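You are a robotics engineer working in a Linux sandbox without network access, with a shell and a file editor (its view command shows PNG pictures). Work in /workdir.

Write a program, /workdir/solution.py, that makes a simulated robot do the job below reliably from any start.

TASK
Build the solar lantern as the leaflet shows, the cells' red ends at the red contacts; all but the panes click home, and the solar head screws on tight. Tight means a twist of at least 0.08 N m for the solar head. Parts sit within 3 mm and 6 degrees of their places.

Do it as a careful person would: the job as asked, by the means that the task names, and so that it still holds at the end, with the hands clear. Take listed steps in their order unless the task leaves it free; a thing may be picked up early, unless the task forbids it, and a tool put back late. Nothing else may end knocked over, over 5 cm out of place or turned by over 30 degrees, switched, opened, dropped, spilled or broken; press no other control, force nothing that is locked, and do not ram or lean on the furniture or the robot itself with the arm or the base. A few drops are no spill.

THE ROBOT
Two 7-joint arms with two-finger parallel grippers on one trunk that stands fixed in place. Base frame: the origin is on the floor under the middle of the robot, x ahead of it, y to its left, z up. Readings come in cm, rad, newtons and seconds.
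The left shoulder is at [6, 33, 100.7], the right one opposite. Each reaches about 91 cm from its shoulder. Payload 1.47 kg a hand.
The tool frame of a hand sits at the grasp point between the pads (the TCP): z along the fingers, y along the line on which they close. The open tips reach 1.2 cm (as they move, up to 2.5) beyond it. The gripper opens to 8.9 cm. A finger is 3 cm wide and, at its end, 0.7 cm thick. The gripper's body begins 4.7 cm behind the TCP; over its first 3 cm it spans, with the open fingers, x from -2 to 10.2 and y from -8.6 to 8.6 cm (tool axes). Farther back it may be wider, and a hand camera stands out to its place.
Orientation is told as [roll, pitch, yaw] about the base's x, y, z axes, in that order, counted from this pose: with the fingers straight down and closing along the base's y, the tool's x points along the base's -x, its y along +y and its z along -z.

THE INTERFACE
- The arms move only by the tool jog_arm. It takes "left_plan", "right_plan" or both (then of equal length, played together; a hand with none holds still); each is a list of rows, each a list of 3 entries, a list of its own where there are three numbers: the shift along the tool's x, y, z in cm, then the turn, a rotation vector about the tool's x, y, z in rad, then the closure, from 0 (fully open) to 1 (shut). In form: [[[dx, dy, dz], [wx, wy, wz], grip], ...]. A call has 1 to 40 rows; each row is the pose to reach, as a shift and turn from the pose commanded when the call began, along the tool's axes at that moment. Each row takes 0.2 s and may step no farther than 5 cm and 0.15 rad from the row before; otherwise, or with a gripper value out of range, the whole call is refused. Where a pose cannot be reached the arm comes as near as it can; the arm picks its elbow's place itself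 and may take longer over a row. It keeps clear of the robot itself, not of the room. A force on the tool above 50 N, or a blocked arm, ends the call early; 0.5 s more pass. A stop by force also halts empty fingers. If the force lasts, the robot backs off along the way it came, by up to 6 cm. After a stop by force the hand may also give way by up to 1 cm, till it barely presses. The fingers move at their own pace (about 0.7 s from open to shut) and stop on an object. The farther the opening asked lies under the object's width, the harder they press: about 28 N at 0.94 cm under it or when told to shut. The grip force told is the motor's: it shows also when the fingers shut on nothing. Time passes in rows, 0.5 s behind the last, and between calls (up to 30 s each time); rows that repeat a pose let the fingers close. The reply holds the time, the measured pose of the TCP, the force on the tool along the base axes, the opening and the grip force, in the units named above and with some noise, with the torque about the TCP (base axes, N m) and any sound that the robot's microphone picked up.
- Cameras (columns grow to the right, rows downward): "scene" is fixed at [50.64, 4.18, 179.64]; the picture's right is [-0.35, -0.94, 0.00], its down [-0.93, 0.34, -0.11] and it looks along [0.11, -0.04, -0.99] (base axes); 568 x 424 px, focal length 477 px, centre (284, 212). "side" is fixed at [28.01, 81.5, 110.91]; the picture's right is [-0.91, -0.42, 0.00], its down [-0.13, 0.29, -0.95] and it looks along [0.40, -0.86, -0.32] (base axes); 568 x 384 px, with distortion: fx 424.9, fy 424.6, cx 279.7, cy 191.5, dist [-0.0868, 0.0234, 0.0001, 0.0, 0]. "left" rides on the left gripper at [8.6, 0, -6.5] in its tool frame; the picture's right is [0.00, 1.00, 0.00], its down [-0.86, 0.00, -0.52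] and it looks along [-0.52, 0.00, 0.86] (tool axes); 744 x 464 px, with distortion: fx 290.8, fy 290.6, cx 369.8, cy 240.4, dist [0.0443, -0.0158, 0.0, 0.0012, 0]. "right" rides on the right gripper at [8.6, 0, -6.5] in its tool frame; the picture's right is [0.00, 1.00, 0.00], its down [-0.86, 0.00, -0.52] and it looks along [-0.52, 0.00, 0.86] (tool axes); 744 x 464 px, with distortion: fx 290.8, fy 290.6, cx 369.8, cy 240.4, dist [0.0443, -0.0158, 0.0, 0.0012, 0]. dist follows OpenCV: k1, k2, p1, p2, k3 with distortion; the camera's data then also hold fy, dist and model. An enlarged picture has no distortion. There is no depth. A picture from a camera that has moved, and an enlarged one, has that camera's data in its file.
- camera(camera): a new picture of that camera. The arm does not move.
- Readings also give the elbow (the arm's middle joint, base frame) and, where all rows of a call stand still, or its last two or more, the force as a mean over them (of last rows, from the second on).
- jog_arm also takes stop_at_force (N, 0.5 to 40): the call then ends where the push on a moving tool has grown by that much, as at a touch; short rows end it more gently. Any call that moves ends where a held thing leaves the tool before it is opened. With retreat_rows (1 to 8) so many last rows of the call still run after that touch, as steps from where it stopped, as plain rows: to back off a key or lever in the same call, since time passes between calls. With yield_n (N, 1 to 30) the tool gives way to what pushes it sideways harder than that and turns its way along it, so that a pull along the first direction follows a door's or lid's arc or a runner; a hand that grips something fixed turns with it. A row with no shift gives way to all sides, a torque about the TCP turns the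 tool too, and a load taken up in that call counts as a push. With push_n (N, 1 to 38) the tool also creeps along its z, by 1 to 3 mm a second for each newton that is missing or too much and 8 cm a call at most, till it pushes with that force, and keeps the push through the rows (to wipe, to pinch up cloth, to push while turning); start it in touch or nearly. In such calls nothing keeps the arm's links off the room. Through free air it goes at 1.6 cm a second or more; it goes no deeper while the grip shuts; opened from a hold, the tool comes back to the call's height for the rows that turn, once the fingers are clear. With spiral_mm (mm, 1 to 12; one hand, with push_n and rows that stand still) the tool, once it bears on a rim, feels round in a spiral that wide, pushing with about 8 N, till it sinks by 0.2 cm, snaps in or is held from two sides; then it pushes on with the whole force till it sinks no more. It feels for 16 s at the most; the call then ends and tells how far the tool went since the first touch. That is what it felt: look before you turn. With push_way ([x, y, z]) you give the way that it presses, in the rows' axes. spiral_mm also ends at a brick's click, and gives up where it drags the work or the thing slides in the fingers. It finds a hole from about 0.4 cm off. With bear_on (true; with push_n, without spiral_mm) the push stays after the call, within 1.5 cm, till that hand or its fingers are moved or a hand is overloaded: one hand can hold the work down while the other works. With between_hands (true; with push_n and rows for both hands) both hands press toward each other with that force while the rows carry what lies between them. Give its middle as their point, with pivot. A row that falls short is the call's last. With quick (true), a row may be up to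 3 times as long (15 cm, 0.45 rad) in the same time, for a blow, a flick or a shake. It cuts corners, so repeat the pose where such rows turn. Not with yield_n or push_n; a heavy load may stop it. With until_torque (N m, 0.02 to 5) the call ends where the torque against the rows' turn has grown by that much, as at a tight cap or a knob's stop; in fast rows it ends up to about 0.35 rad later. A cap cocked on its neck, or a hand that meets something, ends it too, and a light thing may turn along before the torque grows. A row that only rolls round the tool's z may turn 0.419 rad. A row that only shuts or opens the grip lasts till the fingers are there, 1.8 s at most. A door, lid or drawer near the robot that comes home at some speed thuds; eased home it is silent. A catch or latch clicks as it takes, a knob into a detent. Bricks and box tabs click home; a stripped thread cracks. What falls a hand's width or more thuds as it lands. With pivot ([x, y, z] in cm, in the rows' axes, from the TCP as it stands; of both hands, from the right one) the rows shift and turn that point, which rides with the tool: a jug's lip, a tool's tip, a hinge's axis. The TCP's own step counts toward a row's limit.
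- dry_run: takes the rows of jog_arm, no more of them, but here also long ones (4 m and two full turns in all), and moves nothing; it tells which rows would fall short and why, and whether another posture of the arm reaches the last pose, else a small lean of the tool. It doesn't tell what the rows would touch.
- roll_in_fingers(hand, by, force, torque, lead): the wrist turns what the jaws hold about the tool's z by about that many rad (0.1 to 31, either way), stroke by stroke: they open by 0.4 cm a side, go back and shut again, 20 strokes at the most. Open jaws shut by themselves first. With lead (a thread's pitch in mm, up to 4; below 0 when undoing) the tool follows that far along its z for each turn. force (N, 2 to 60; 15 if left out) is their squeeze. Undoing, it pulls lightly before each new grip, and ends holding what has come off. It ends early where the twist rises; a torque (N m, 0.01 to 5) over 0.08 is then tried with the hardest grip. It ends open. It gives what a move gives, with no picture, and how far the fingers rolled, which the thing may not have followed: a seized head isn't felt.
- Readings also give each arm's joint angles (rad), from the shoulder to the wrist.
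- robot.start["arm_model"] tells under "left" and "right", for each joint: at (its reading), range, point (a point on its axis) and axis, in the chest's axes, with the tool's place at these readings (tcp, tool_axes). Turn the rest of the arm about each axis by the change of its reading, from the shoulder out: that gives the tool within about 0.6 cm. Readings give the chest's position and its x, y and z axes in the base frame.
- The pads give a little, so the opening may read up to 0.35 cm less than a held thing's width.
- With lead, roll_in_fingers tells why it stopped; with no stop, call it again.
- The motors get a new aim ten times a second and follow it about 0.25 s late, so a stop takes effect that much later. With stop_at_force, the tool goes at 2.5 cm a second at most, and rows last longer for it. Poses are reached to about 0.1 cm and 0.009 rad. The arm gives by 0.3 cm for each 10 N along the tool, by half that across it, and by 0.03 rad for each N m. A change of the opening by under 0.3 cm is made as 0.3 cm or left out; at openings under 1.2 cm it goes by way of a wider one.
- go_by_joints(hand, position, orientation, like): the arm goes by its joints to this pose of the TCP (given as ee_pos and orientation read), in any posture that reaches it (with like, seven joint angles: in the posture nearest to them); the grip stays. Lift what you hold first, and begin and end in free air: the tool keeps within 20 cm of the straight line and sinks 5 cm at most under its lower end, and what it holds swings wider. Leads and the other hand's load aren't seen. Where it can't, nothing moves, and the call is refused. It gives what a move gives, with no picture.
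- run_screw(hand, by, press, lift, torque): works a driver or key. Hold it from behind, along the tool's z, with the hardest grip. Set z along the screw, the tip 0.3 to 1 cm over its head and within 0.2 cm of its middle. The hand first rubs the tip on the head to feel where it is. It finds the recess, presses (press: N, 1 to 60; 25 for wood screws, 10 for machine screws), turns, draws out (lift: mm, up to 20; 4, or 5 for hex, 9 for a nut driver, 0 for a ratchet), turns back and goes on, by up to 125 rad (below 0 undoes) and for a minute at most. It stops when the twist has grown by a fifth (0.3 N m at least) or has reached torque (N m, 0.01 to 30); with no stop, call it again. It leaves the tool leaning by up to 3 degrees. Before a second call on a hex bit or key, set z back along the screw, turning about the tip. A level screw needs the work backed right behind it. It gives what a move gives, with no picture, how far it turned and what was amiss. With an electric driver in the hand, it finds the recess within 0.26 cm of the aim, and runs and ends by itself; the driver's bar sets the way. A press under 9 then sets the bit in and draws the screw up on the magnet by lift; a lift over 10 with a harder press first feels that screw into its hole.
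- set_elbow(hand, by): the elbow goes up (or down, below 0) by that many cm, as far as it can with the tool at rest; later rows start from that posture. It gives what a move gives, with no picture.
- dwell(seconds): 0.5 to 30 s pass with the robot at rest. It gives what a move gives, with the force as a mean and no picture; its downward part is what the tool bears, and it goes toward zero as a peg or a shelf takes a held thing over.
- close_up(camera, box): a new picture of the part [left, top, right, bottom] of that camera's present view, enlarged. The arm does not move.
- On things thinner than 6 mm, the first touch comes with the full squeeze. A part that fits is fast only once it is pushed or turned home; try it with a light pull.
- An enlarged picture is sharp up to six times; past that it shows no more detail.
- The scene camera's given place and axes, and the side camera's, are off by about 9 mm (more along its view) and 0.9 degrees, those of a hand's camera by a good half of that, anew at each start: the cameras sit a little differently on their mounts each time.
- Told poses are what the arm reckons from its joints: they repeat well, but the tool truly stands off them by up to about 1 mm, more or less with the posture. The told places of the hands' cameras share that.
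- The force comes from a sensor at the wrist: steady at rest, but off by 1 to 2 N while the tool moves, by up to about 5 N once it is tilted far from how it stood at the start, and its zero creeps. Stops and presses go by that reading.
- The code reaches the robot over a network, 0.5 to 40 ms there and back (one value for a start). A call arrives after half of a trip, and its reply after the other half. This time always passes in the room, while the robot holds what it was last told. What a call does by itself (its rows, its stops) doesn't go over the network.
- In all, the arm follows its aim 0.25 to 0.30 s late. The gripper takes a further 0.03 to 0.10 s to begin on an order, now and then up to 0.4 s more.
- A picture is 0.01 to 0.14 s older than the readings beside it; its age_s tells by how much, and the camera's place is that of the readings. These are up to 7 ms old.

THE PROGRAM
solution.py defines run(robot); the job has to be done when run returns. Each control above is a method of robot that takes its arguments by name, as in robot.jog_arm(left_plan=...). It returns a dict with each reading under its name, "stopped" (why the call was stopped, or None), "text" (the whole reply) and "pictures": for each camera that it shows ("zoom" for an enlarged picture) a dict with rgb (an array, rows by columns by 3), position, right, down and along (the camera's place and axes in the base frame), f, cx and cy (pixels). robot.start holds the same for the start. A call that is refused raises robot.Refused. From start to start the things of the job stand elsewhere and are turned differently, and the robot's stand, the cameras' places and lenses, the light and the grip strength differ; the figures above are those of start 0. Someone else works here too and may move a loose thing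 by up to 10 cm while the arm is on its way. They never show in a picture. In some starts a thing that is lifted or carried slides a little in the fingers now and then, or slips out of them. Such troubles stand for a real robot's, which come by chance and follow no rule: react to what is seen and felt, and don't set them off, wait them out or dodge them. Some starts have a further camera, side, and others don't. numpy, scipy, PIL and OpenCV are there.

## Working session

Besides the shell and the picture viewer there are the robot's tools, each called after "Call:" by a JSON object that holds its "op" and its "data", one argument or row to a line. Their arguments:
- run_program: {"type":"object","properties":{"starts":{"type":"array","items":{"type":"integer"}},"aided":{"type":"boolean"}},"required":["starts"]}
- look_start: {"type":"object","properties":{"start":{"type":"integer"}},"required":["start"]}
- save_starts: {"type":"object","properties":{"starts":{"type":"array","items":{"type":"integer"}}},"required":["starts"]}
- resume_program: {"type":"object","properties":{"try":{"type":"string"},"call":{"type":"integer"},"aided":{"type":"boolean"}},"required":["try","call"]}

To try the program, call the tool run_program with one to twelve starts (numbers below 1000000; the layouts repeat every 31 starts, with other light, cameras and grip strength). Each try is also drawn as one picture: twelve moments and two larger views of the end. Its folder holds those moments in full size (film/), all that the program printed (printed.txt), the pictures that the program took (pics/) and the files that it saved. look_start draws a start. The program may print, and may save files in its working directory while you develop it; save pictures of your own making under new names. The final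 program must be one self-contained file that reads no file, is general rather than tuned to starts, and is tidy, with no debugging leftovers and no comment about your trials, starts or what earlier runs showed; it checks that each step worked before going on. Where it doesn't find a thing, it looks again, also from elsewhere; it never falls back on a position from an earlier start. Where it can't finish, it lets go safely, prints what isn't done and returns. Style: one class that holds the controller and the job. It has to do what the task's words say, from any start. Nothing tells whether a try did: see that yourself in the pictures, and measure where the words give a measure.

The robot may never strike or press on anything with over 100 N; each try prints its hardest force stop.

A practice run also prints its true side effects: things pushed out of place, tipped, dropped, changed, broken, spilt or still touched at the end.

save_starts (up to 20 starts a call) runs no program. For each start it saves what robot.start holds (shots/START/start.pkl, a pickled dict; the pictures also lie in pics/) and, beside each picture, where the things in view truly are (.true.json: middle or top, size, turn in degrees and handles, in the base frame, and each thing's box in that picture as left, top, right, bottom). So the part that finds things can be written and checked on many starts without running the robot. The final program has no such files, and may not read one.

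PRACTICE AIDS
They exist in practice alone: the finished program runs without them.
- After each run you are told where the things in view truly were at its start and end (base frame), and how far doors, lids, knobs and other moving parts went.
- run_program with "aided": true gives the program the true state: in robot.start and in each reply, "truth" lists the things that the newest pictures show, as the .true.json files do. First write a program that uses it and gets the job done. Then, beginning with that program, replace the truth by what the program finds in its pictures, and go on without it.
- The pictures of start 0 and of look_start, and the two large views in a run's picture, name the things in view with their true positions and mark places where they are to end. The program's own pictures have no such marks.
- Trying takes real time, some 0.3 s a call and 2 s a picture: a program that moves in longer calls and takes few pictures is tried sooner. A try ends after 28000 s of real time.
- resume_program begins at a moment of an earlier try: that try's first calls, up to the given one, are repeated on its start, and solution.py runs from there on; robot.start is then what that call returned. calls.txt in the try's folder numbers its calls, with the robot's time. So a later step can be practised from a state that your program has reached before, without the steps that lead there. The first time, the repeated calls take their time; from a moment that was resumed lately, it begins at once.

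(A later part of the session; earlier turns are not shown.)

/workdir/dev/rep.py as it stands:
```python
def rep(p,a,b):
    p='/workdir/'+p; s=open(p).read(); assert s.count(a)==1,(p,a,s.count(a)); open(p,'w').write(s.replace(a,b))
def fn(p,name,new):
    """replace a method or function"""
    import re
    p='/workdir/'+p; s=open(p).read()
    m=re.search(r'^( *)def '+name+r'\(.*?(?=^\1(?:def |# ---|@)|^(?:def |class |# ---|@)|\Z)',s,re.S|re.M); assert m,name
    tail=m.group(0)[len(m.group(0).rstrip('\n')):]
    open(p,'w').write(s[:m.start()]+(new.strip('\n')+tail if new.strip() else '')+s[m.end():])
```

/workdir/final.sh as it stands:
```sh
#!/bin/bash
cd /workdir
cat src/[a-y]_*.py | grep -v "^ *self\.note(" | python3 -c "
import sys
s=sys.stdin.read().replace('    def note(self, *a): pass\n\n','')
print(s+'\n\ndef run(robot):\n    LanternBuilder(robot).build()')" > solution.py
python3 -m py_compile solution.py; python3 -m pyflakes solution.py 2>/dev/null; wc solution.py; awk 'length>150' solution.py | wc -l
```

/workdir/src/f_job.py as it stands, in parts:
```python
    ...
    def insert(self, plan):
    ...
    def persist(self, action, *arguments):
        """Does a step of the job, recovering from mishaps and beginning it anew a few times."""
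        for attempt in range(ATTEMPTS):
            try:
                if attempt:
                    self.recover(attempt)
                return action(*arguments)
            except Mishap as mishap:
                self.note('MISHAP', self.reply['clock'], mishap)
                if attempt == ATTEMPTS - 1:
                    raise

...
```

```bash
cd /workdir && sed -n 1310,1660p solution.py
```

```text
        tumbled, filling = tumbled_poses(views, kind, self.others([thing]), np.r_[point, self.table])
        flat = [(pose, [0.01, 0.01, 0.01, 0.001, 0.001, 0.001], 'flat') for _, pose in self.find(views, thing, (point - 20, point + 20))[:2]]
        guesses = flat + [(pose, [0.5, 0.5, 0.5, 0.12, 0.12, 0.2], 'askew') for pose in tumbled]
        if kind is POST:
            guesses += [(pose @ shift(z=12.1) @ turn(y=PI), np.add(spread, (0, 0, 0.8, 0, 0, 0)), how) for pose, spread, how in guesses[:5]]
            tops = [shift(*carry(pose, (0, 0, 6 + 4 * pose[2, 2]))) @ turn(z=heading(pose)) for pose in tumbled[:4] if abs(pose[2, 2]) > 0.9]
            guesses += [(top @ shift(z=-10), [0.5, 0.5, 0.8, 0.01, 0.01, 0.5], 'askew') for top in tops]
        for pose, spread, how in guesses + self.likely_places(thing):
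            pose, support = refit(views, kind.model, pose, pose @ shift(*kind.box[:3, 3]), spread, self.blockers(pose, [thing]))
            if support > 0.5 and carry(pose, kind.model.corners)[:, 2].min() > self.table - 0.4:
                found.append((support + 0.5 * filling(pose) + 0.05 * pose[2, 2] + 0.07 * (how != 'askew'), pose, how))
        score, pose, how = max(found, key=lambda each: each[0], default=(0, None, None))
        if score < 0.85:
            return False
        if not kind.turns and pose[2, 2] < 0.9:
            pose = pose @ turn(z=math.atan2(-pose[2, 1], -pose[2, 0]))
        thing.pose, thing.stowed, thing.askew = pose, how == 'stowed', how in ('askew', 'on its seat')
        return True

    def seek(self, thing):
        """Finds a thing that is not where it should be: near there first, then all over the table."""
        thing.stowed = False
        if self.inspect(thing, (thing.pose @ thing.kind.box)[:2, 3]):
            return
        for offset in (0, 12):
            views = [over_table(view, self.front, self.room) for view in self.overview(offset)]
            for _, pose in self.find(views, thing, WORKSPACE)[:2]:
                if self.inspect(thing, (pose @ thing.kind.box)[:2, 3]):
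                    return
        raise Mishap(f'the {thing.kind.name} is not to be seen')

    def review(self):
        """Looks over the table, and finds again whatever has left its place."""
        views = self.overview(0)
        for thing in self.others([self.load, *self.lantern()[1:]]):
            members = self.carried_by(thing)
            support = fine_fit(views, self.model_of(members), thing.pose, thing.pose, [0.1] * 3 + [0.01] * 3, self.blockers(thing.pose, members))[1]
            if support < 0.4 and not thing.stowed and thing.kind is not REST:
                self.locate(views, thing, WORKSPACE, 0.25 * (thing.kind is CELL))

    # -------------------------------------------------------------- planning

    def strain(self, hand, pose, rise, opening, obstacles):
        """How awkward it is to come straight down to a pose from that high; infinite where it is out of reach or blocked."""
        cost = 6 * lean(pose) ** 2 + 0.01 * abs(pose[1, 3] - self.shoulder(hand)[1])
        boxes = pose @ hand_boxes(opening)
        if bounds(boxes)[0][:, 2].min() < self.table - 0.2 or clearance(boxes, obstacles, 0.2) < 0.12:
            return math.inf
        for height in (0, rise):
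            angles = self.posture(hand, shift(z=height) @ pose)
            gap = -1 if angles is None else clearance(self.body(hand, angles, opening)[1], obstacles)
            if gap < 0.12:
                return math.inf
            near_limits = np.maximum([0.9 - angles[3], 0.5 - angles[5], abs(angles[6]) - 2.6], 0).sum()
            cost += 0.6 * max(0, 1.2 - gap) + 2 * near_limits + 0.03 * angles[6] ** 2
        return cost

    def plan(self, thing, pose, targets, seated, known=None):
        """The easiest hand and grip that take a thing from a pose to one of the targets: its seats, or places on the table.

        known keeps the strains that have been worked out for this thing in the present scene.
        """
        kind, members, best, known = thing.kind, self.carried_by(thing), None, {} if known is None else known
        passed = [other for other in self.lantern() if other.kind.name in PASSED.get(kind.name, ())]
        lift, under = (max(kind.lead, HOVER), passed) if self.in_lantern(thing, pose) else (HOVER, [thing.home] * (kind is CELL))
        around = {(hand, placing): self.obstacles(hand, members + (passed * seated if placing else under))
                  for hand in HANDS for placing in (False, True)}
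        held = thing is self.load and pose is thing.pose

        def strain(hand, tool, rise, opening, placing):
            key = hand, (tool.round(1) + 0.0).tobytes(), rise, opening
            if key not in known:
                known[key] = self.strain(hand, tool, rise, min(opening, WIDEST), around[hand, placing])
            return known[key]

        def least_cost(choice):
            return choice[1].cost + 6 * lean(pose @ choice[0]) ** 2

        choices = [(inverse(thing.grip), thing.hold)] if held else sorted(grips(kind, pose, self.table), key=least_cost)
        for (grip, hold), hand in itertools.product(choices, [self.active] if held else HANDS):
            bound = best.cost if best else math.inf
            if least_cost((grip, hold)) > bound:
                break
            lead, tilt, drop = (kind.lead, hold.tilt, hold.drop) if seated else (HOVER, 0.85, 0)
            options = [target for target in targets if lean(target @ grip) < tilt + 0.06]
            first, slack = min(((hold.cost + strain(hand, pose @ grip, lift, hold.width + slack, False) + 0.6 / slack, slack)
                                for slack in (1.4, 0.7) if options and not held), default=(0, 0))
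            for target in options if first < bound else ():
                cost = first + strain(hand, shift(z=drop) @ target @ grip, lead - drop, hold.width + RELEASE, True) + 0.1 * (hand != self.active)
                if cost < (best.cost if best else math.inf):
                    best = SimpleNamespace(cost=cost, thing=thing, hand=hand, grip=grip, hold=hold, slack=slack, lift=lift, target=target)
        return best

    def first_plan(self, things, seats):
        """A plan that takes one of the things straight to the first of the seats (lists of poses) for which there is one."""
        return next((plan for poses in seats for thing in things if (plan := self.plan(thing, thing.pose, poses, True))), None)

    def seats(self, kind, seat):
        """The poses, all alike to look at, in which a part fills its seat."""
        count = 1 if kind is CELL else kind.turns or 16
        ends = [UPRIGHT, shift(z=10.2) @ turn(y=PI)] if kind is PANE else [UPRIGHT]
        return [self.base.pose @ seat @ end @ turn(z=2 * PI * k / count) for end in ends for k in range(count)]

    def table_spots(self):
        """A grid of spots on the table, how far each is from the front edge, and how far from each shoulder."""
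        spots = np.mgrid[30:80:1.0, -32:41:1.0].reshape(2, -1).T
        inland = (spots - self.front[:2, 3]) @ self.front[:2, 0]
        return spots, inland, {hand: np.linalg.norm(spots - self.shoulder(hand)[:2], axis=1) for hand in HANDS}

    def building_site(self):
        """Poses for the base that both arms reach from above, and the small parts that lie in the way there."""
        small = [thing for thing in self.things if thing.kind in (COVER, CANDLE, HEAD) and thing.seat is None]
        fixed = np.array(self.room + self.boxes([*small, *self.lantern()]))
        tall = [box for box in fixed if bounds(box)[1][2] > self.table + 8]
        spots, inland, reach = self.table_spots()
        away = np.linalg.norm(spots - self.base.pose[:2, 3], axis=1)
        awkward = np.maximum(reach['right'] - 60, 0) + np.maximum(reach['left'] - 65, 0)
        if awkward[away.argmin()] < 2:
            return [], []
        cost = (awkward + 0.03 * away + 0.25 * np.maximum(14 - inland, 0) + 0.25 * np.maximum(14 - distance_from(tall, spots), 0) +
                sum(1.5 * (distance_from([thing.pose @ thing.kind.box], spots) < 8.5) for thing in small))
        yaw = heading(self.base.pose)
        for k in np.argsort(np.where(inland > 8.5, cost, np.inf))[:600]:
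            poses = [shift(*spots[k], self.table) @ turn(z=yaw - wrap(yaw, PI / 2) + n * PI / 2) for n in range(4)]
            outline = poses[0][None] @ BASE.box
            if clearance(outline, fixed) > 1.2:
                return poses, [thing for thing in small if clearance(outline, thing.pose[None] @ thing.kind.box) < 1.2]
        return [], []

    def free_places(self, thing, keep_clear=()):
        """Lists of poses in which a thing may be laid aside, one list for each spot, the roomiest and handiest first."""
        lie = resting(thing.kind, UPRIGHT if thing is self.load and thing.hold is BY_FACES else thing.kind.rests[0])
        radius = np.linalg.norm(carry(lie, thing.kind.model.corners)[:, :2], axis=1).max()
        boxes = [*self.room, *self.boxes([thing]), *keep_clear]
        spots, inland, reach = self.table_spots()
        gap = distance_from(boxes, spots) - radius
        tall = distance_from([box for box in boxes if bounds(box)[1][2] > self.table + 8], spots)
        cost = (0.03 * np.linalg.norm(spots - thing.pose[:2, 3], axis=1) + 0.5 * np.maximum(3 - gap, 0) + 0.2 * np.maximum(13 - tall, 0) +
                0.2 * np.maximum(radius + 4 - inland, 0) + 0.3 * np.maximum(np.minimum(*reach.values()) - 62, 0))
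        cost[(gap < 0.8) | (inland < radius + 1.5)] = np.inf
        for _ in range(15):
            k = cost.argmin()
            if cost[k] == np.inf:
                return
            cost[np.linalg.norm(spots - spots[k], axis=1) < 4] = np.inf
            yield [shift(*spots[k], self.table) @ turn(z=n * PI / 4) @ lie for n in range(8)]

    def detour(self, thing, seats=None, keep_clear=()):
        """A plan that lays a thing aside; with seats, so that it can go into one of them from there. None if there is none."""
        known = {}
        for poses in self.free_places(thing, keep_clear):
            if seats is None and thing.kind is CANDLE:
                poses = [pose for pose in poses if pose[0, 2] < -0.5]
            plans = [plan for pose in poses if (plan := self.plan(thing, thing.pose, [pose], False, known))]
            for plan in plans if seats is not None else ():
                onward = self.plan(thing, plan.target, seats, True, known)
                plan.cost += 3 * onward.cost if onward else math.inf
            if any(plan.cost < math.inf for plan in plans):
                return min(plans, key=lambda plan: plan.cost)
        return None

    # -------------------------------------------------------------- handling

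    def outline(self, *things):
        return np.vstack([carry(thing.pose @ thing.kind.box, CUBE) for thing in things])

    def pick(self, plan):
        hand, thing, width = plan.hand, plan.thing, plan.hold.width
        if thing is self.load:
            return
        expected = thing.pose
        self.fingers(hand, width + plan.slack)
        self.travel(hand, shift(z=HOVER) @ thing.pose @ plan.grip)
        subject = thing.home if thing.stowed and thing.kind is PANE else thing
        sway, height = 0.05 if subject.kind is POST else 0.002, 0.3 if thing.kind is CELL else 0.04
        spread = [0.3, 0.3, 0.1, 0.03, 0.03, 0.08] if thing.askew else [0.8, 0.8, height, sway, sway, 0.15]
        self.confirm(self.look(hand, self.outline(subject), 1.5), subject, spread)
        if np.linalg.norm((thing.pose - expected)[:3, 3]) > 1.2:
            raise Mishap(f'the {thing.kind.name} has been moved')
        goal = thing.pose @ plan.grip
        self.move(hand, shift(z=HOVER - 0.8) @ goal)
        if thing.kind is CELL and thing.pose[2, 3] > self.table + 0.95:
            self.glide(hand, shift(z=0.5) @ goal, 0.5, stop_at_force=5)
            self.glide(hand, shift(z=-0.4) @ goal, 0.12, stop_at_force=2.5)
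        else:
            self.glide(hand, goal, 0.5, stop_at_force=5)
        if self.tool(hand)[2, 3] > goal[2, 3] + (0.5 if thing.askew else 0.3):
            raise Mishap(f'the fingers met something over the {thing.kind.name}')
        self.fingers(hand, 0)
        if not self.pinches(width):
            self.fingers(hand, max(width + plan.slack, self.opening(hand) + RELEASE))
            self.lost = thing
            raise Mishap(f'the {thing.kind.name} is not between the pads')
        missed = six_of(inverse(self.tool(hand)) @ goal) * (1, 0, 1, 0, 1, 0)
        missed[1] = np.median(self.pad_offsets[hand][-5:])
        self.load, thing.grip, thing.hold = thing, step(missed) @ inverse(plan.grip), plan.hold
        thing.stowed = thing.askew = False
        gripped = self.opening(hand)
        self.rise(hand, plan.lift)
        self.check_grip(slipping=plan.hold is BY_FACES and self.opening(hand) < gripped - 0.02)

    def let_go(self, hand):
        thing = self.load
        self.update(thing, self.tool(hand) @ thing.grip)
        self.fingers(hand, max(thing.hold.width, self.opening(hand)) + RELEASE)
        self.load = None
        tips = bounds(self.tool(hand) @ hand_boxes(thing.hold.width))[0][:, 2].min()
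        self.rise(hand, max(HOVER, self.outline(thing)[:, 2].max() + 1 - tips))

    def put_down(self):
        """Lowers the part straight down till it bears, and lets go of it."""
        hand = self.active
        self.glide(hand, shift(z=self.table + 1 - self.tool(hand)[2, 3]) @ self.tool(hand), 0.5, stop_at_force=6)
        self.let_go(hand)

    def set_down(self, plan):
        hand, thing = plan.hand, plan.thing
        self.travel(hand, shift(z=HOVER) @ plan.target @ inverse(thing.grip))
        self.confirm_load([self.look_at_load()])
        goal = plan.target @ inverse(thing.grip)
        self.move(hand, shift(z=1.5) @ goal, 0.5, stop_at_force=5)
        self.glide(hand, shift(z=-0.4) @ goal, 0.2, stop_at_force=3)
        self.let_go(hand)
        self.update(thing, plan.target)
        self.confirm(self.look(hand, self.outline(thing), 1.5), thing, [0.8, 0.8, 0.1, 0.005, 0.005, 0.15])

    def align(self, hand, seat):
        """Brings the part right over its seat, by pictures that show both; gives the tool's pose with the part seated."""
        thing = self.load
        for _ in range(4):
            views = [self.look_at_load(self.base)]
            if not thing.hold.drop and self.shows_lantern(views[0]):
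                self.confirm(views[0], self.base, NUDGED)
            self.confirm_load(views + (self.side_views(thing) if thing.kind is PANE else []))
            target = self.base.pose @ seat
            if not thing.kind.turns:
                target = target @ turn(z=heading(inverse(target) @ thing.pose))
            goal = target @ inverse(thing.grip)
            error = six_of(inverse(shift(z=thing.kind.lead) @ target) @ thing.pose)
            if np.linalg.norm((target - thing.pose)[:2, 3]) < 0.08 and np.linalg.norm(error[3:]) < 0.02:
                break
            self.move(hand, shift(z=thing.kind.lead) @ goal)
        return goal

    def press(self, hand, force, **options):
        down = self.tool(hand)[2, :3] * -1
        return self.jog(hand, [np.zeros(6)] * 6, push_n=force, push_way=down.tolist(), **options)

    def lower(self, hand, goal, feel):
        """Lowers the part till it bears, feeling round for the way in if asked; tells whether it has entered its seat."""
        kind, drop = self.load.kind, self.load.hold.drop
        entered = 3.0 if kind is PANE else kind.snap + 0.25

        def height():
            return self.tool(hand)[2, 3] - goal[2, 3] - drop

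        self.glide(hand, shift(z=-0.2 - height()) @ self.tool(hand), 0.3, stop_at_force=4)
        self.check_grip()
        if kind is PANE and entered < height() < 8.8 - drop:
            self.glide(hand, shift(z=-0.2 - height()) @ self.tool(hand), 0.3, stop_at_force=10, yield_n=2)
        elif kind is not PANE and feel and height() > entered:
            self.press(hand, 8, spiral_mm=3)
        return height() < entered

    def click_home(self, hand):
        """Pushes the part home, ever harder till it has been heard to click; tells whether it did."""
        for force in (20, 30, 36):
            self.press(hand, force)
            if 'snap' in self.heard:
                return True
        return False

    def roll(self, hand, angle, **options):
        """Turns the head in the fingers; gives how far they rolled, and whether the twist rose to the torque asked for."""
        text = self.call('roll_in_fingers', hand=hand, by=angle, lead=math.copysign(4, angle), force=30, **options)['text']
        self.closure[hand] = 1 - self.opening(hand) / WIDEST
        return sum(map(float, re.findall(r'rolled: (-?[\d.]+)', text))), 'rose to the torque' in text

    def screw_tight(self, hand):
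        """Turns the head on till the twist is well over what counts as tight; takes it off again if it binds within its first turn."""
        rolled, tight = self.roll(hand, 14, torque=0.15)
        if tight and rolled > 2 * PI:
            return True
        self.roll(hand, -14)
        self.fingers(hand, 0)
        return False

    def insert(self, plan):
        hand, thing, kind = plan.hand, plan.thing, plan.thing.kind
        thing.aim = inverse(self.base.pose) @ plan.target
        self.travel(hand, shift(z=kind.lead) @ plan.target @ inverse(thing.grip))
        for attempt, aside in enumerate((0, 0, 0.15, -0.15)):
            goal = self.align(hand, thing.aim @ shift(y=aside * (kind is PANE)))
            if kind is HEAD and lean(goal) > 0.06:
                raise Mishap(f'the {kind.name} has tilted in the fingers')
            self.heard = ''
            if self.lower(hand, goal, kind is CELL or attempt > 0):
                if kind is PANE or (self.screw_tight(hand) if kind is HEAD else self.click_home(hand)):
                    break
            self.rise(hand, goal[2, 3] + kind.lead - self.tool(hand)[2, 3])
        else:
            raise Mishap(f'the {kind.name} does not go in')
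        self.let_go(hand)
        self.check_seated(hand, thing)
        thing.seat = thing.aim

    def check_seated(self, hand, thing):
        """Looks how the lantern stands now, and whether a part that gave no click is all the way in."""
        thing.pose = self.base.pose @ thing.aim
        view = self.look(hand, self.outline(thing, self.base), 0.8)
        lantern = self.fit(view, self.base, TURNED if thing.kind is HEAD else NUDGED)
        if lantern is not None:
            self.update(self.base, lantern)
        thing.pose = self.base.pose @ thing.aim
        if 'snap' not in self.heard:
            view = next(iter(self.side_views(thing)), view) if thing.kind is PANE else view
            play = 0.8 if thing.kind is HEAD else 0.002
            seen = self.fit(view, thing, [play, play, 1.0, 0.001, 0.001, 0.001])
            if seen is None:
                self.lost = thing
                raise Mishap(f'the {thing.kind.name} is not in its seat')
            if (seen - thing.pose)[2, 3] > 0.3:
                thing.pose, thing.askew = seen, True
                raise Mishap(f'the {thing.kind.name} stands too high')

    # -------------------------------------------------------------- the job

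    def lay_aside(self, thing, keep_clear=()):
        plan = self.detour(thing, keep_clear=keep_clear)
        if plan is None:
            raise Mishap(f'the {thing.kind.name} cannot be laid aside')
        self.pick(plan)
        self.set_down(plan)

    def prepare_site(self):
        if self.load and self.load is not self.base:
            self.lay_aside(self.load)
        poses, in_the_way = self.building_site()
        for thing in in_the_way:
            self.lay_aside(thing, [poses[0] @ BASE.box])
        if poses:
            plan = self.plan(self.base, self.base.pose, poses, False)
            if plan is None:
                raise Mishap('the base is out of reach')
            self.pick(plan)
            self.set_down(plan)

    def fit_part(self, kind, seats):
        """Builds in one part of a kind, on the farthest free seat that it can be taken to, by way of the table if need be.

        A part in the hand goes first, then one that has fallen on the lantern, then one that has left its fixture.
```

```bash
cd /workdir && python3 - <<'E'
import sys
sys.path.insert(0,'dev')
from rep import rep
rep('src/f_job.py', """        except Mishap as mishap:
            print(f'Stopped: {mishap}. Not built in""", """        except Exception as trouble:
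            print(f'Stopped: {trouble}. Not built in""")
E
./final.sh; tail -30 solution.py; grep -n "note\|open(\|savefig\|imwrite\|truth" solution.py; cp solution.py final_v1.py
```

```text
 1734 11645 94442 solution.py
0
            with contextlib.suppress(Mishap):
                self.lay_aside(self.load)
        if self.load:
            self.put_down()
        for hand in HANDS:
            try:
                self.park(hand)
            except Mishap:
                self.glide(hand, shift(z=8) @ self.tool(hand))

    def build(self):
        """Does the whole job, or as much of it as can be done, and says what is left."""
        left = [kind for kind, seats in STEPS for _ in seats]
        try:
            self.persist(self.survey)
            self.persist(self.feel_table)
            self.persist(self.prepare_site)
            for kind, seats in STEPS:
                for _ in seats:
                    self.persist(self.fit_part, kind, seats)
                    left.remove(kind)
            print('The lantern is built.')
        except Exception as trouble:
            print(f'Stopped: {trouble}. Not built in: {", ".join(kind.name for kind in left)}.')
        with contextlib.suppress(Mishap):
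            self.withdraw()


def run(robot):
    LanternBuilder(robot).build()
```

Call:
{"op": "run_program", "data": {
  "starts": [210,211,212,213,214,215,216,217,218,219,220,221]
}}

```text
start 210: the program ran to its end; ended at 747 s after 372 calls; force stops 0; side effects: none; picture: runs/044_start210/film.png
truly, at the start (base frame, cm): lantern base middle [65.1, 2.7, 75.8], turned -94.0 degrees; lantern pane middle [59.3, -21.2, 79.6], turned 29.0 degrees; lantern pane middle [61.5, -25.1, 79.6], turned 29.0 degrees; lantern pane middle [63.6, -28.9, 79.6], turned 29.0 degrees; lantern pane middle [65.7, -32.7, 79.6], turned 29.0 degrees; rechargeable cell middle [47.2, 15.2, 75.2], turned -103.0 degrees; rechargeable cell middle [51.3, 14.3, 75.2], turned -103.0 degrees; battery cover middle [44.9, 0.4, 74.9], turned 150.0 degrees; electric candle middle [53.8, -4.7, 75.7], turned 84.0 degrees; corner post middle [48.8, -19.7, 80.6], turned -91.0 degrees; corner post middle [48.7, -24.5, 80.6], turned -91.0 degrees; corner post middle [48.6, -29.3, 80.6], turned -91.0 degrees; corner post middle [48.5, -34.1, 80.6], turned -91.0 degrees; lantern roof middle [62.7, 29.1, 77.0], turned -151.0 degrees; solar head middle [48.1, 25.7, 75.1], turned 172.0 degrees; cell rest middle [49.2, 14.8, 74.4], turned -103.0 degrees
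truly, at the end (base frame, cm): lantern base middle [58.2, -3.8, 75.8], turned -101.0 degrees; lantern pane middle [62.7, -4.7, 82.7], turned 79.0 degrees; lantern pane middle [59.0, 0.8, 82.7], turned -11.0 degrees; lantern pane middle [57.3, -8.3, 82.7], turned -11.0 degrees; lantern pane middle [53.6, -3.0, 82.7], turned 79.0 degrees; rechargeable cell middle [59.8, -4.1, 76.3], turned -101.0 degrees; rechargeable cell middle [56.6, -3.5, 76.3], turned -101.0 degrees; battery cover middle [58.2, -3.8, 78.2], turned 169.0 degrees; electric candle middle [58.2, -3.8, 81.1], turned -28.0 degrees; corner post middle [63.6, -0.2, 82.1], turned 169.0 degrees; corner post middle [61.8, -9.2, 82.1], turned -101.0 degrees; corner post middle [52.8, -7.4, 82.1], turned -101.0 degrees; corner post middle [54.6, 1.6, 82.1], turned -101.0 degrees; lantern roof middle [58.2, -3.8, 90.1], turned 169.0 degrees; solar head middle [58.2, -3.8, 93.0], turned -60.0 degrees; post holder middle [48.7, -26.9, 75.1], turned -91.0 degrees
The lantern is built.

start 211: the program ran to its end; ended at 718 s after 356 calls; force stops 0; side effects: none; picture: runs/044_start211/film.png
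truly, at the start (base frame, cm): lantern base middle [65.9, -2.7, 75.8], turned 155.0 degrees; lantern pane middle [72.5, -16.7, 79.6], turned -15.0 degrees; lantern pane middle [71.4, -20.9, 79.6], turned -15.0 degrees; lantern pane middle [70.2, -25.2, 79.6], turned -15.0 degrees; lantern pane middle [69.1, -29.4, 79.6], turned -15.0 degrees; rechargeable cell middle [59.7, 13.8, 75.2], turned -58.0 degrees; rechargeable cell middle [63.2, 16.0, 75.2], turned -58.0 degrees; battery cover middle [63.2, 30.4, 74.9], turned 159.0 degrees; electric candle middle [80.0, 8.5, 75.7], turned 122.0 degrees; corner post middle [54.5, -22.8, 80.6], turned -81.0 degrees; corner post middle [55.2, -27.6, 80.6], turned -81.0 degrees; corner post middle [55.9, -32.3, 80.6], turned -81.0 degrees; corner post middle [56.7, -37.1, 80.6], turned -81.0 degrees; lantern roof middle [79.7, 23.4, 77.0], turned 94.0 degrees; solar head middle [71.7, 11.5, 75.1], turned -180.0 degrees; cell rest middle [61.4, 14.9, 74.4], turned -58.0 degrees
truly, at the end (base frame, cm): lantern base middle [58.9, -4.9, 75.8], turned 168.0 degrees; lantern pane middle [63.4, -5.9, 82.7], turned 78.0 degrees; lantern pane middle [59.8, -0.4, 82.7], turned -12.0 degrees; lantern pane middle [58.0, -9.4, 82.7], turned -12.0 degrees; lantern pane middle [54.4, -4.0, 82.7], turned 78.0 degrees; rechargeable cell middle [58.5, -6.5, 76.3], turned 168.0 degrees; rechargeable cell middle [59.2, -3.4, 76.3], turned 168.0 degrees; battery cover middle [58.9, -4.9, 78.2], turned 78.0 degrees; electric candle middle [58.9, -4.9, 81.1], turned -123.0 degrees; corner post middle [64.3, -1.4, 82.1], turned -102.0 degrees; corner post middle [62.4, -10.4, 82.1], turned -102.0 degrees; corner post middle [55.4, 0.6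, 82.1], turned -103.0 degrees; corner post middle [53.4, -8.4, 82.1], turned -102.0 degrees; lantern roof middle [58.9, -4.9, 90.1], turned 78.0 degrees; solar head middle [58.9, -4.9, 93.0], turned -29.0 degrees; post holder middle [55.6, -29.9, 75.1], turned -81.0 degrees
The lantern is built.

start 212: the program ran to its end; ended at 849 s after 457 calls; force stops 0; side effects: none; picture: runs/044_start212/film.png
truly, at the start (base frame, cm): lantern base middle [64.1, -4.0, 75.8], turned -96.0 degrees; lantern pane middle [60.0, -26.3, 79.6], turned 2.0 degrees; lantern pane middle [60.2, -30.7, 79.6], turned 2.0 degrees; lantern pane middle [60.3, -35.1, 79.6], turned 2.0 degrees; lantern pane middle [60.5, -39.5, 79.6], turned 2.0 degrees; rechargeable cell middle [47.1, 10.1, 75.2], turned -72.0 degrees; rechargeable cell middle [51.1, 11.4, 75.2], turned -72.0 degrees; battery cover middle [48.6, -9.6, 74.9], turned 107.0 degrees; electric candle middle [68.3, -19.9, 75.7], turned 0.0 degrees; corner post middle [48.1, -29.0, 80.6], turned -95.0 degrees; corner post middle [47.6, -33.8, 80.6], turned -95.0 degrees; corner post middle [47.2, -38.6, 80.6], turned -95.0 degrees; corner post middle [46.7, -43.4, 80.6], turned -95.0 degrees; lantern roof middle [69.1, 14.4, 77.0], turned -87.0 degrees; solar head middle [52.2, 25.4, 75.1], turned 44.0 degrees; cell rest middle [49.1, 10.7, 74.4], turned -72.0 degrees
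truly, at the end (base frame, cm): lantern base middle [58.7, -2.1, 75.8], turned 180.0 degrees; lantern pane middle [63.4, -2.1, 82.7], turned 89.0 degrees; lantern pane middle [58.7, 2.5, 82.7], turned -1.0 degrees; lantern pane middle [58.6, -6.7, 82.7], turned -1.0 degrees; lantern pane middle [54.2, -2.1, 82.7], turned 90.0 degrees; rechargeable cell middle [58.7, -0.5, 76.3], turned 179.0 degrees; rechargeable cell middle [58.7, -3.7, 76.3], turned 179.0 degrees; battery cover middle [58.7, -2.1, 78.2], turned 89.0 degrees; electric candle middle [58.8, -2.1, 81.2], turned 146.0 degrees; corner post middle [63.4, 2.5, 82.1], turned -91.0 degrees; corner post middle [63.3, -6.7, 82.1], turned -91.0 degrees; corner post middle [54.2, 2.5, 82.1], turned -90.0 degrees; corner post middle [54.1, -6.7, 82.1], turned -90.0 degrees; lantern roof middle [58.7, -2.1, 90.1], turned -90.0 degrees; solar head middle [53.3, 17.1, 76.7], turned -7.0 degrees; post holder middle [47.4, -36.2, 75.1], turned -95.0 degrees
Stopped: the solar head lies so that it cannot be taken to its place. Not built in: solar head.

start 213: the program ran to its end; ended at 731 s after 356 calls; force stops 0; side effects: none; picture: runs/044_start213/film.png
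truly, at the start (base frame, cm): lantern base middle [63.5, 2.1, 75.8], turned -68.0 degrees; lantern pane middle [67.4, -21.0, 79.6], turned -16.0 degrees; lantern pane middle [66.2, -25.2, 79.6], turned -16.0 degrees; lantern pane middle [65.0, -29.4, 79.6], turned -16.0 degrees; lantern pane middle [63.7, -33.7, 79.6], turned -16.0 degrees; rechargeable cell middle [47.6, 19.7, 75.2], turned -100.0 degrees; rechargeable cell middle [51.7, 19.0, 75.2], turned -100.0 degrees; battery cover middle [46.1, 7.7, 74.9], turned -147.0 degrees; electric candle middle [66.4, -12.7, 75.7], turned 180.0 degrees; corner post middle [51.6, -23.3, 80.6], turned -107.0 degrees; corner post middle [50.2, -27.9, 80.6], turned -107.0 degrees; corner post middle [48.8, -32.5, 80.6], turned -107.0 degrees; corner post middle [47.4, -37.1, 80.6], turned -107.0 degrees; lantern roof middle [63.9, 22.1, 77.0], turned -87.0 degrees; solar head middle [49.8, 36.4, 75.1], turned 173.0 degrees; post holder middle [49.5, -30.2, 75.1], turned -107.0 degrees
truly, at the end (base frame, cm): lantern base middle [57.0, -1.7, 75.8], turned -17.0 degrees; lantern pane middle [61.5, -3.0, 82.7], turned 73.0 degrees; lantern pane middle [55.8, -6.1, 82.7], turned -16.0 degrees; lantern pane middle [58.3, 2.7, 82.7], turned -16.0 degrees; lantern pane middle [52.7, -0.4, 82.7], turned 74.0 degrees; rechargeable cell middle [56.6, -3.2, 76.3], turned -16.0 degrees; rechargeable cell middle [57.5, -0.2, 76.3], turned -17.0 degrees; battery cover middle [57.0, -1.7, 78.2], turned 163.0 degrees; electric candle middle [57.0, -1.7, 81.1], turned -174.0 degrees; corner post middle [60.1, -7.4, 82.1], turned 163.0 degrees; corner post middle [62.7, 1.4, 82.1], turned 163.0 degrees; corner post middle [51.3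, -4.8, 82.1], turned 163.0 degrees; corner post middle [53.9, 4.0, 82.1], turned -107.0 degrees; lantern roof middle [57.0, -1.7, 90.1], turned -106.0 degrees; solar head middle [57.0, -1.7, 93.0], turned -73.0 degrees; post holder middle [49.5, -30.2, 75.1], turned -107.0 degrees
The lantern is built.

start 214: the program ran to its end; ended at 748 s after 373 calls; force stops 0; side effects: none; picture: runs/044_start214/film.png
truly, at the start (base frame, cm): lantern base middle [69.3, -7.5, 75.8], turned -171.0 degrees; lantern pane middle [58.2, -21.9, 79.6], turned 22.0 degrees; lantern pane middle [59.9, -25.9, 79.6], turned 22.0 degrees; lantern pane middle [61.6, -30.0, 79.6], turned 22.0 degrees; lantern pane middle [63.2, -34.1, 79.6], turned 22.0 degrees; rechargeable cell middle [50.6, 14.0, 75.2], turned -58.0 degrees; rechargeable cell middle [54.1, 16.2, 75.2], turned -58.0 degrees; battery cover middle [55.0, -1.2, 74.9], turned 12.0 degrees; electric candle middle [44.4, -2.9, 75.7], turned -101.0 degrees; corner post middle [45.3, -23.3, 80.6], turned -94.0 degrees; corner post middle [45.0, -28.1, 80.6], turned -94.0 degrees; corner post middle [44.7, -32.9, 80.6], turned -94.0 degrees; corner post middle [44.4, -37.6, 80.6], turned -94.0 degrees; lantern roof middle [69.2, 29.6, 77.0], turned 56.0 degrees; solar head middle [68.4, 12.1, 75.1], turned 5.0 degrees; cell rest middle [52.4, 15.1, 74.4], turned -58.0 degrees
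truly, at the end (base frame, cm): lantern base middle [57.9, -5.0, 75.8], turned 161.0 degrees; lantern pane middle [62.3, -6.4, 82.7], turned 71.0 degrees; lantern pane middle [59.4, -0.6, 82.7], turned -19.0 degrees; lantern pane middle [56.4, -9.3, 82.7], turned -19.0 degrees; lantern pane middle [53.5, -3.5, 82.7], turned 71.0 degrees; rechargeable cell middle [57.4, -6.5, 76.3], turned 161.0 degrees; rechargeable cell middle [58.4, -3.5, 76.3], turned 161.0 degrees; battery cover middle [57.9, -5.0, 78.2], turned -19.0 degrees; electric candle middle [57.9, -5.0, 81.1], turned 138.0 degrees; corner post middle [63.8, -2.2, 82.1], turned 161.0 degrees; corner post middle [60.7, -10.8, 82.1], turned -110.0 degrees; corner post middle [52.0, -7.8, 82.1], turned -109.0 degrees; corner post middle [55.1, 0.9, 82.1], turned -109.0 degrees; lantern roof middle [57.9, -5.0, 90.1], turned -20.0 degrees; solar head middle [57.9, -5.0, 93.0], turned 147.0 degrees; post holder middle [44.9, -30.5, 75.1], turned -94.0 degrees
The lantern is built.

start 215: the program ran to its end; ended at 1105 s after 579 calls; force stops 0; side effects: none; picture: runs/044_start215/film.png
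truly, at the start (base frame, cm): lantern base middle [79.4, 3.8, 75.8], turned -61.0 degrees; lantern pane middle [73.1, -24.0, 79.6], turned 6.0 degrees; lantern pane middle [73.6, -28.4, 79.6], turned 6.0 degrees; lantern pane middle [74.0, -32.8, 79.6], turned 6.0 degrees; lantern pane middle [74.4, -37.1, 79.6], turned 6.0 degrees; rechargeable cell middle [60.3, 13.2, 75.2], turned -99.0 degrees; rechargeable cell middle [64.4, 12.6, 75.2], turned -99.0 degrees; battery cover middle [62.6, -1.4, 74.9], turned -111.0 degrees; electric candle middle [79.6, -14.8, 75.7], turned -61.0 degrees; corner post middle [62.5, -19.0, 80.6], turned -96.0 degrees; corner post middle [62.1, -23.8, 80.6], turned -96.0 degrees; corner post middle [61.6, -28.6, 80.6], turned -96.0 degrees; corner post middle [61.1, -33.4, 80.6], turned -96.0 degrees; lantern roof middle [73.5, 28.9, 77.0], turned -70.0 degrees; solar head middle [59.0, 33.3, 75.1], turned -176.0 degrees; cell rest middle [62.4, 12.9, 74.4], turned -99.0 degrees
truly, at the end (base frame, cm): lantern base middle [63.8, -0.8, 75.8], turned -5.0 degrees; lantern pane middle [68.3, -1.3, 82.7], turned 85.0 degrees; lantern pane middle [63.4, -5.3, 82.7], turned -6.0 degrees; lantern pane middle [64.2, 3.9, 82.7], turned -5.0 degrees; lantern pane middle [59.2, -0.4, 82.7], turned 85.0 degrees; rechargeable cell middle [63.6, -2.4, 76.4], turned -5.0 degrees; rechargeable cell middle [63.9, 0.8, 76.3], turned -5.0 degrees; battery cover middle [63.8, -0.8, 78.2], turned -95.0 degrees; electric candle middle [63.8, -0.8, 81.1], turned 50.0 degrees; corner post middle [67.9, -5.8, 82.1], turned 175.0 degrees; corner post middle [68.8, 3.4, 82.1], turned 174.0 degrees; corner post middle [58.7, -4.9, 82.1], turned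 -96.0 degrees; corner post middle [59.6, 4.2, 82.1], turned -95.0 degrees; lantern roof middle [63.8, -0.8, 90.1], turned -95.0 degrees; solar head middle [63.8, -0.8, 93.0], turned -15.0 degrees
The lantern is built.

start 216: the program ran to its end; ended at 732 s after 375 calls; force stops 0; side effects: none; picture: runs/044_start216/film.png
truly, at the start (base frame, cm): lantern base middle [68.5, -0.9, 75.8], turned -86.0 degrees; lantern pane middle [60.2, -18.7, 79.6], turned -13.0 degrees; lantern pane middle [59.1, -22.9, 79.6], turned -13.0 degrees; lantern pane middle [58.1, -27.2, 79.6], turned -13.0 degrees; lantern pane middle [57.1, -31.5, 79.6], turned -13.0 degrees; rechargeable cell middle [47.0, 9.8, 75.2], turned -105.0 degrees; rechargeable cell middle [51.1, 8.7, 75.2], turned -105.0 degrees; battery cover middle [52.5, -3.5, 74.9], turned 0.0 degrees; electric candle middle [50.4, -40.0, 75.7], turned 5.0 degrees; corner post middle [44.8, -16.0, 80.6], turned -90.0 degrees; corner post middle [44.8, -20.8, 80.6], turned -90.0 degrees; corner post middle [44.8, -25.6, 80.6], turned -90.0 degrees; corner post middle [44.9, -30.4, 80.6], turned -90.0 degrees; lantern roof middle [65.9, 17.7, 77.0], turned 54.0 degrees; solar head middle [51.2, 33.7, 75.1], turned -11.0 degrees; post holder middle [44.8, -23.2, 75.1], turned -90.0 degrees
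truly, at the end (base frame, cm): lantern base middle [57.0, -2.8, 75.8], turned -101.0 degrees; lantern pane middle [61.5, -3.6, 82.7], turned 79.0 degrees; lantern pane middle [57.8, 1.8, 82.7], turned -11.0 degrees; lantern pane middle [56.1, -7.2, 82.7], turned -11.0 degrees; lantern pane middle [52.4, -1.9, 82.7], turned 79.0 degrees; rechargeable cell middle [58.6, -3.1, 76.3], turned -101.0 degrees; rechargeable cell middle [55.4, -2.5, 76.3], turned -101.0 degrees; battery cover middle [57.0, -2.8, 78.2], turned -11.0 degrees; electric candle middle [57.0, -2.8, 81.1], turned -101.0 degrees; corner post middle [62.4, 0.8, 82.1], turned 168.0 degrees; corner post middle [60.6, -8.2, 82.1], turned 169.0 degrees; corner post middle [53.4, 2.7, 82.1], turned -102.0 degrees; corner post middle [51.6, -6.4, 82.1], turned -102.0 degrees; lantern roof middle [57.0, -2.8, 90.1], turned -12.0 degrees; solar head middle [57.0, -2.8, 93.0], turned 120.0 degrees; post holder middle [44.8, -23.2, 75.1], turned -90.0 degrees
The lantern is built.

start 217: the program ran to its end; ended at 813 s after 401 calls; force stops 0; side effects: none; picture: runs/044_start217/film.png
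truly, at the start (base frame, cm): lantern base middle [79.0, -4.8, 75.8], turned 166.0 degrees; lantern pane middle [69.2, -22.8, 79.6], turned -2.0 degrees; lantern pane middle [69.0, -27.2, 79.6], turned -2.0 degrees; lantern pane middle [68.9, -31.6, 79.6], turned -2.0 degrees; lantern pane middle [68.7, -36.0, 79.6], turned -2.0 degrees; rechargeable cell middle [68.7, 20.9, 75.2], turned -86.0 degrees; rechargeable cell middle [72.9, 21.2, 75.2], turned -86.0 degrees; battery cover middle [64.4, 8.8, 74.9], turned -57.0 degrees; electric candle middle [80.0, -19.0, 75.7], turned 23.0 degrees; corner post middle [55.4, -11.8, 80.6], turned -88.0 degrees; corner post middle [55.6, -16.6, 80.6], turned -88.0 degrees; corner post middle [55.7, -21.4, 80.6], turned -88.0 degrees; corner post middle [55.9, -26.2, 80.6], turned -88.0 degrees; lantern roof middle [75.7, 34.8, 77.0], turned -89.0 degrees; solar head middle [58.3, 39.4, 75.1], turned 155.0 degrees; post holder middle [55.7, -19.0, 75.1], turned -88.0 degrees
truly, at the end (base frame, cm): lantern base middle [59.1, -1.0, 75.8], turned -104.0 degrees; lantern pane middle [63.6, -2.1, 82.7], turned 76.0 degrees; lantern pane middle [57.9, -5.5, 82.7], turned -14.0 degrees; lantern pane middle [60.2, 3.4, 82.7], turned -14.0 degrees; lantern pane middle [54.6, 0.1, 82.7], turned 76.0 degrees; rechargeable cell middle [57.5, -0.6, 76.3], turned -104.0 degrees; rechargeable cell middle [60.6, -1.4, 76.3], turned -104.0 degrees; battery cover middle [59.1, -1.0, 78.2], turned -104.0 degrees; electric candle middle [59.1, -1.0, 81.1], turned 176.0 degrees; corner post middle [62.4, -6.6, 82.1], turned 167.0 degrees; corner post middle [64.6, 2.4, 82.1], turned 166.0 degrees; corner post middle [53.5, -4.3,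 82.1], turned -104.0 degrees; corner post middle [55.7, 4.6, 82.1], turned -104.0 degrees; lantern roof middle [59.1, -1.0, 90.1], turned -104.0 degrees; solar head middle [59.1, -1.0, 93.0], turned -69.0 degrees; post holder middle [55.7, -19.0, 75.1], turned -88.0 degrees
The lantern is built.

start 218: the program ran to its end; ended at 789 s after 405 calls; force stops 0; side effects: none; picture: runs/044_start218/film.png
truly, at the start (base frame, cm): lantern base middle [68.5, 2.8, 75.8], turned -153.0 degrees; lantern pane middle [63.6, -23.9, 79.6], turned -7.0 degrees; lantern pane middle [63.0, -28.2, 79.6], turned -7.0 degrees; lantern pane middle [62.5, -32.6, 79.6], turned -7.0 degrees; lantern pane middle [61.9, -37.0, 79.6], turned -7.0 degrees; rechargeable cell middle [56.2, 21.7, 75.2], turned -113.0 degrees; rechargeable cell middle [60.1, 20.0, 75.2], turned -113.0 degrees; battery cover middle [53.7, 5.0, 74.9], turned 92.0 degrees; electric candle middle [70.2, -15.8, 75.7], turned -18.0 degrees; corner post middle [50.5, -12.7, 80.6], turned -94.0 degrees; corner post middle [50.2, -17.5, 80.6], turned -94.0 degrees; corner post middle [49.9, -22.3, 80.6], turned -94.0 degrees; corner post middle [49.6, -27.1, 80.6], turned -94.0 degrees; lantern roof middle [73.0, 23.0, 77.0], turned 71.0 degrees; solar head middle [59.0, 37.3, 75.1], turned 74.0 degrees; pane holder middle [62.8, -30.2, 75.2], turned -97.0 degrees
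truly, at the end (base frame, cm): lantern base middle [55.9, 0.1, 75.8], turned 168.0 degrees; lantern pane middle [60.4, -0.8, 82.7], turned 78.0 degrees; lantern pane middle [56.8, 4.6, 82.7], turned -12.0 degrees; lantern pane middle [54.9, -4.5, 82.7], turned -12.0 degrees; lantern pane middle [51.4, 1.0, 82.7], turned 78.0 degrees; rechargeable cell middle [56.2, 1.7, 76.3], turned 168.0 degrees; rechargeable cell middle [55.5, -1.5, 76.3], turned 168.0 degrees; battery cover middle [55.9, 0.1, 78.2], turned 78.0 degrees; electric candle middle [55.9, 0.1, 81.1], turned -90.0 degrees; corner post middle [61.3, 3.7, 82.1], turned 168.0 degrees; corner post middle [59.4, -5.3, 82.1], turned 168.0 degrees; corner post middle [52.3, 5.6, 82.1], turned 168.0 degrees; corner post middle [50.4, -3.4, 82.1], turned -102.0 degrees; lantern roof middle [55.9, 0.1, 90.1], turned -12.0 degrees; solar head middle [55.9, 0.1, 93.0], turned -142.0 degrees; post holder middle [50.0, -19.9, 75.1], turned -93.0 degrees
The lantern is built.

start 219: the program ran to its end; ended at 758 s after 381 calls; force stops 0; side effects: none; picture: runs/044_start219/film.png
truly, at the start (base frame, cm): lantern base middle [69.4, -10.1, 75.8], turned -92.0 degrees; lantern pane middle [68.7, -31.6, 79.6], turned 34.0 degrees; lantern pane middle [71.2, -35.2, 79.6], turned 34.0 degrees; lantern pane middle [73.7, -38.8, 79.6], turned 34.0 degrees; lantern pane middle [76.2, -42.5, 79.6], turned 34.0 degrees; rechargeable cell middle [55.6, 5.4, 75.2], turned -80.0 degrees; rechargeable cell middle [59.7, 6.1, 75.2], turned -80.0 degrees; battery cover middle [56.0, -5.5, 74.9], turned 141.0 degrees; electric candle middle [83.1, -13.2, 75.7], turned 156.0 degrees; corner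 post middle [55.9, -28.8, 80.6], turned -88.0 degrees; corner post middle [56.1, -33.6, 80.6], turned -88.0 degrees; corner post middle [56.3, -38.4, 80.6], turned -88.0 degrees; corner post middle [56.5, -43.2, 80.6], turned -88.0 degrees; lantern roof middle [72.1, 7.6, 77.0], turned 9.0 degrees; solar head middle [60.5, 21.8, 75.1], turned 0.0 degrees; post holder middle [56.2, -36.0, 75.1], turned -88.0 degrees
truly, at the end (base frame, cm): lantern base middle [57.9, -7.1, 75.8], turned 160.0 degrees; lantern pane middle [62.2, -8.7, 82.7], turned 71.0 degrees; lantern pane middle [59.4, -2.8, 82.7], turned -20.0 degrees; lantern pane middle [56.3, -11.4, 82.7], turned -19.0 degrees; lantern pane middle [53.6, -5.6, 82.7], turned 70.0 degrees; rechargeable cell middle [57.3, -8.6, 76.3], turned 161.0 degrees; rechargeable cell middle [58.4, -5.6, 76.3], turned 160.0 degrees; battery cover middle [57.9, -7.1, 78.2], turned 160.0 degrees; electric candle middle [57.9, -7.1, 81.1], turned -58.0 degrees; corner post middle [63.8, -4.3, 82.1], turned -109.0 degrees; corner post middle [60.6, -13.0, 82.1], turned -110.0 degrees; corner post middle [55.1, -1.2, 82.1], turned -109.0 degrees; corner post middle [52.0, -9.9, 82.1], turned -110.0 degrees; lantern roof middle [57.9, -7.1, 90.1], turned -20.0 degrees; solar head middle [57.9, -7.1, 93.0], turned 125.0 degrees; post holder middle [56.2, -36.0, 75.1], turned -87.0 degrees
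The lantern is built.

start 220: the program ran to its end; ended at 842 s after 428 calls; force stops 0; side effects: none; picture: runs/044_start220/film.png
truly, at the start (base frame, cm): lantern base middle [71.9, -3.4, 75.8], turned -128.0 degrees; lantern pane middle [72.2, -23.2, 79.6], turned -15.0 degrees; lantern pane middle [71.0, -27.5, 79.6], turned -15.0 degrees; lantern pane middle [69.9, -31.7, 79.6], turned -15.0 degrees; lantern pane middle [68.8, -36.0, 79.6], turned -15.0 degrees; rechargeable cell middle [52.6, 14.5, 75.2], turned -76.0 degrees; rechargeable cell middle [56.7, 15.5, 75.2], turned -76.0 degrees; battery cover middle [54.3, 4.5, 74.9], turned -93.0 degrees; electric candle middle [56.9, -9.1, 75.7], turned -99.0 degrees; corner post middle [51.4, -22.5, 80.6], turned -84.0 degrees; corner post middle [51.9, -27.3, 80.6], turned -84.0 degrees; corner post middle [52.4, -32.1, 80.6], turned -84.0 degrees; corner post middle [52.9, -36.8, 80.6], turned -84.0 degrees; lantern roof middle [71.6, 14.7, 77.0], turned 19.0 degrees; solar head middle [60.5, 35.0, 75.1], turned 47.0 degrees; post holder middle [52.2, -29.7, 75.1], turned -84.0 degrees
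truly, at the end (base frame, cm): lantern base middle [55.8, -8.2, 75.8], turned 165.0 degrees; lantern pane middle [60.3, -9.4, 82.7], turned 75.0 degrees; lantern pane middle [54.7, -12.6, 82.7], turned -15.0 degrees; lantern pane middle [57.0, -3.7, 82.7], turned -15.0 degrees; lantern pane middle [51.4, -7.0, 82.7], turned 75.0 degrees; rechargeable cell middle [56.3, -6.6, 76.3], turned 164.0 degrees; rechargeable cell middle [55.4, -9.7, 76.3], turned 164.0 degrees; battery cover middle [55.8, -8.2, 78.2], turned -105.0 degrees; electric candle middle [55.8, -8.2, 81.1], turned 85.0 degrees; corner post middle [59.0, -13.8, 82.1], turned -105.0 degrees; corner post middle [61.5, -5.0, 82.1], turned -105.0 degrees; corner post middle [50.2, -11.4, 82.1], turned -106.0 degrees; corner post middle [52.6, -2.5, 82.1], turned -106.0 degrees; lantern roof middle [55.8, -8.2, 90.1], turned -15.0 degrees; solar head middle [55.8, -8.2, 93.0], turned 151.0 degrees; post holder middle [52.2, -29.7, 75.1], turned -84.0 degrees
The lantern is built.

start 221: the program ran to its end; ended at 727 s after 372 calls; force stops 0; side effects: none; picture: runs/044_start221/film.png
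truly, at the start (base frame, cm): lantern base middle [65.9, 5.1, 75.8], turned -136.0 degrees; lantern pane middle [64.5, -15.8, 79.6], turned -1.0 degrees; lantern pane middle [64.4, -20.2, 79.6], turned -1.0 degrees; lantern pane middle [64.3, -24.6, 79.6], turned -1.0 degrees; lantern pane middle [64.2, -29.0, 79.6], turned -1.0 degrees; rechargeable cell middle [44.9, 12.6, 75.2], turned -88.0 degrees; rechargeable cell middle [49.1, 12.7, 75.2], turned -88.0 degrees; battery cover middle [46.4, -5.9, 74.9], turned -20.0 degrees; electric candle middle [47.2, 24.1, 75.7], turned -116.0 degrees; corner post middle [53.9, -26.6, 80.6], turned -98.0 degrees; corner post middle [53.3, -31.3, 80.6], turned -98.0 degrees; corner post middle [52.6, -36.1, 80.6], turned -98.0 degrees; corner post middle [52.0, -40.8, 80.6], turned -98.0 degrees; lantern roof middle [61.6, 22.9, 77.0], turned 95.0 degrees; solar head middle [49.2, 35.8, 75.1], turned -165.0 degrees; cell rest middle [47.0, 12.6, 74.4], turned -88.0 degrees
truly, at the end (base frame, cm): lantern base middle [55.8, 0.2, 75.8], turned 169.0 degrees; lantern pane middle [60.3, -0.7, 82.7], turned 79.0 degrees; lantern pane middle [56.7, 4.7, 82.7], turned -11.0 degrees; lantern pane middle [55.0, -4.4, 82.7], turned -11.0 degrees; lantern pane middle [51.3, 1.0, 82.7], turned 79.0 degrees; rechargeable cell middle [56.1, 1.7, 76.3], turned 168.0 degrees; rechargeable cell middle [55.5, -1.4, 76.3], turned 168.0 degrees; battery cover middle [55.8, 0.2, 78.2], turned -11.0 degrees; electric candle middle [55.8, 0.2, 81.1], turned 34.0 degrees; corner post middle [61.3, 3.8, 82.1], turned 169.0 degrees; corner post middle [59.4, -5.3, 82.1], turned -101.0 degrees; corner post middle [50.4, -3.4, 82.1], turned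 -102.0 degrees; corner post middle [52.2, 5.6, 82.1], turned 169.0 degrees; lantern roof middle [55.8, 0.2, 90.1], turned 79.0 degrees; solar head middle [55.8, 0.2, 93.0], turned -10.0 degrees; post holder middle [52.9, -33.7, 75.1], turned -98.0 degrees
The lantern is built.
```

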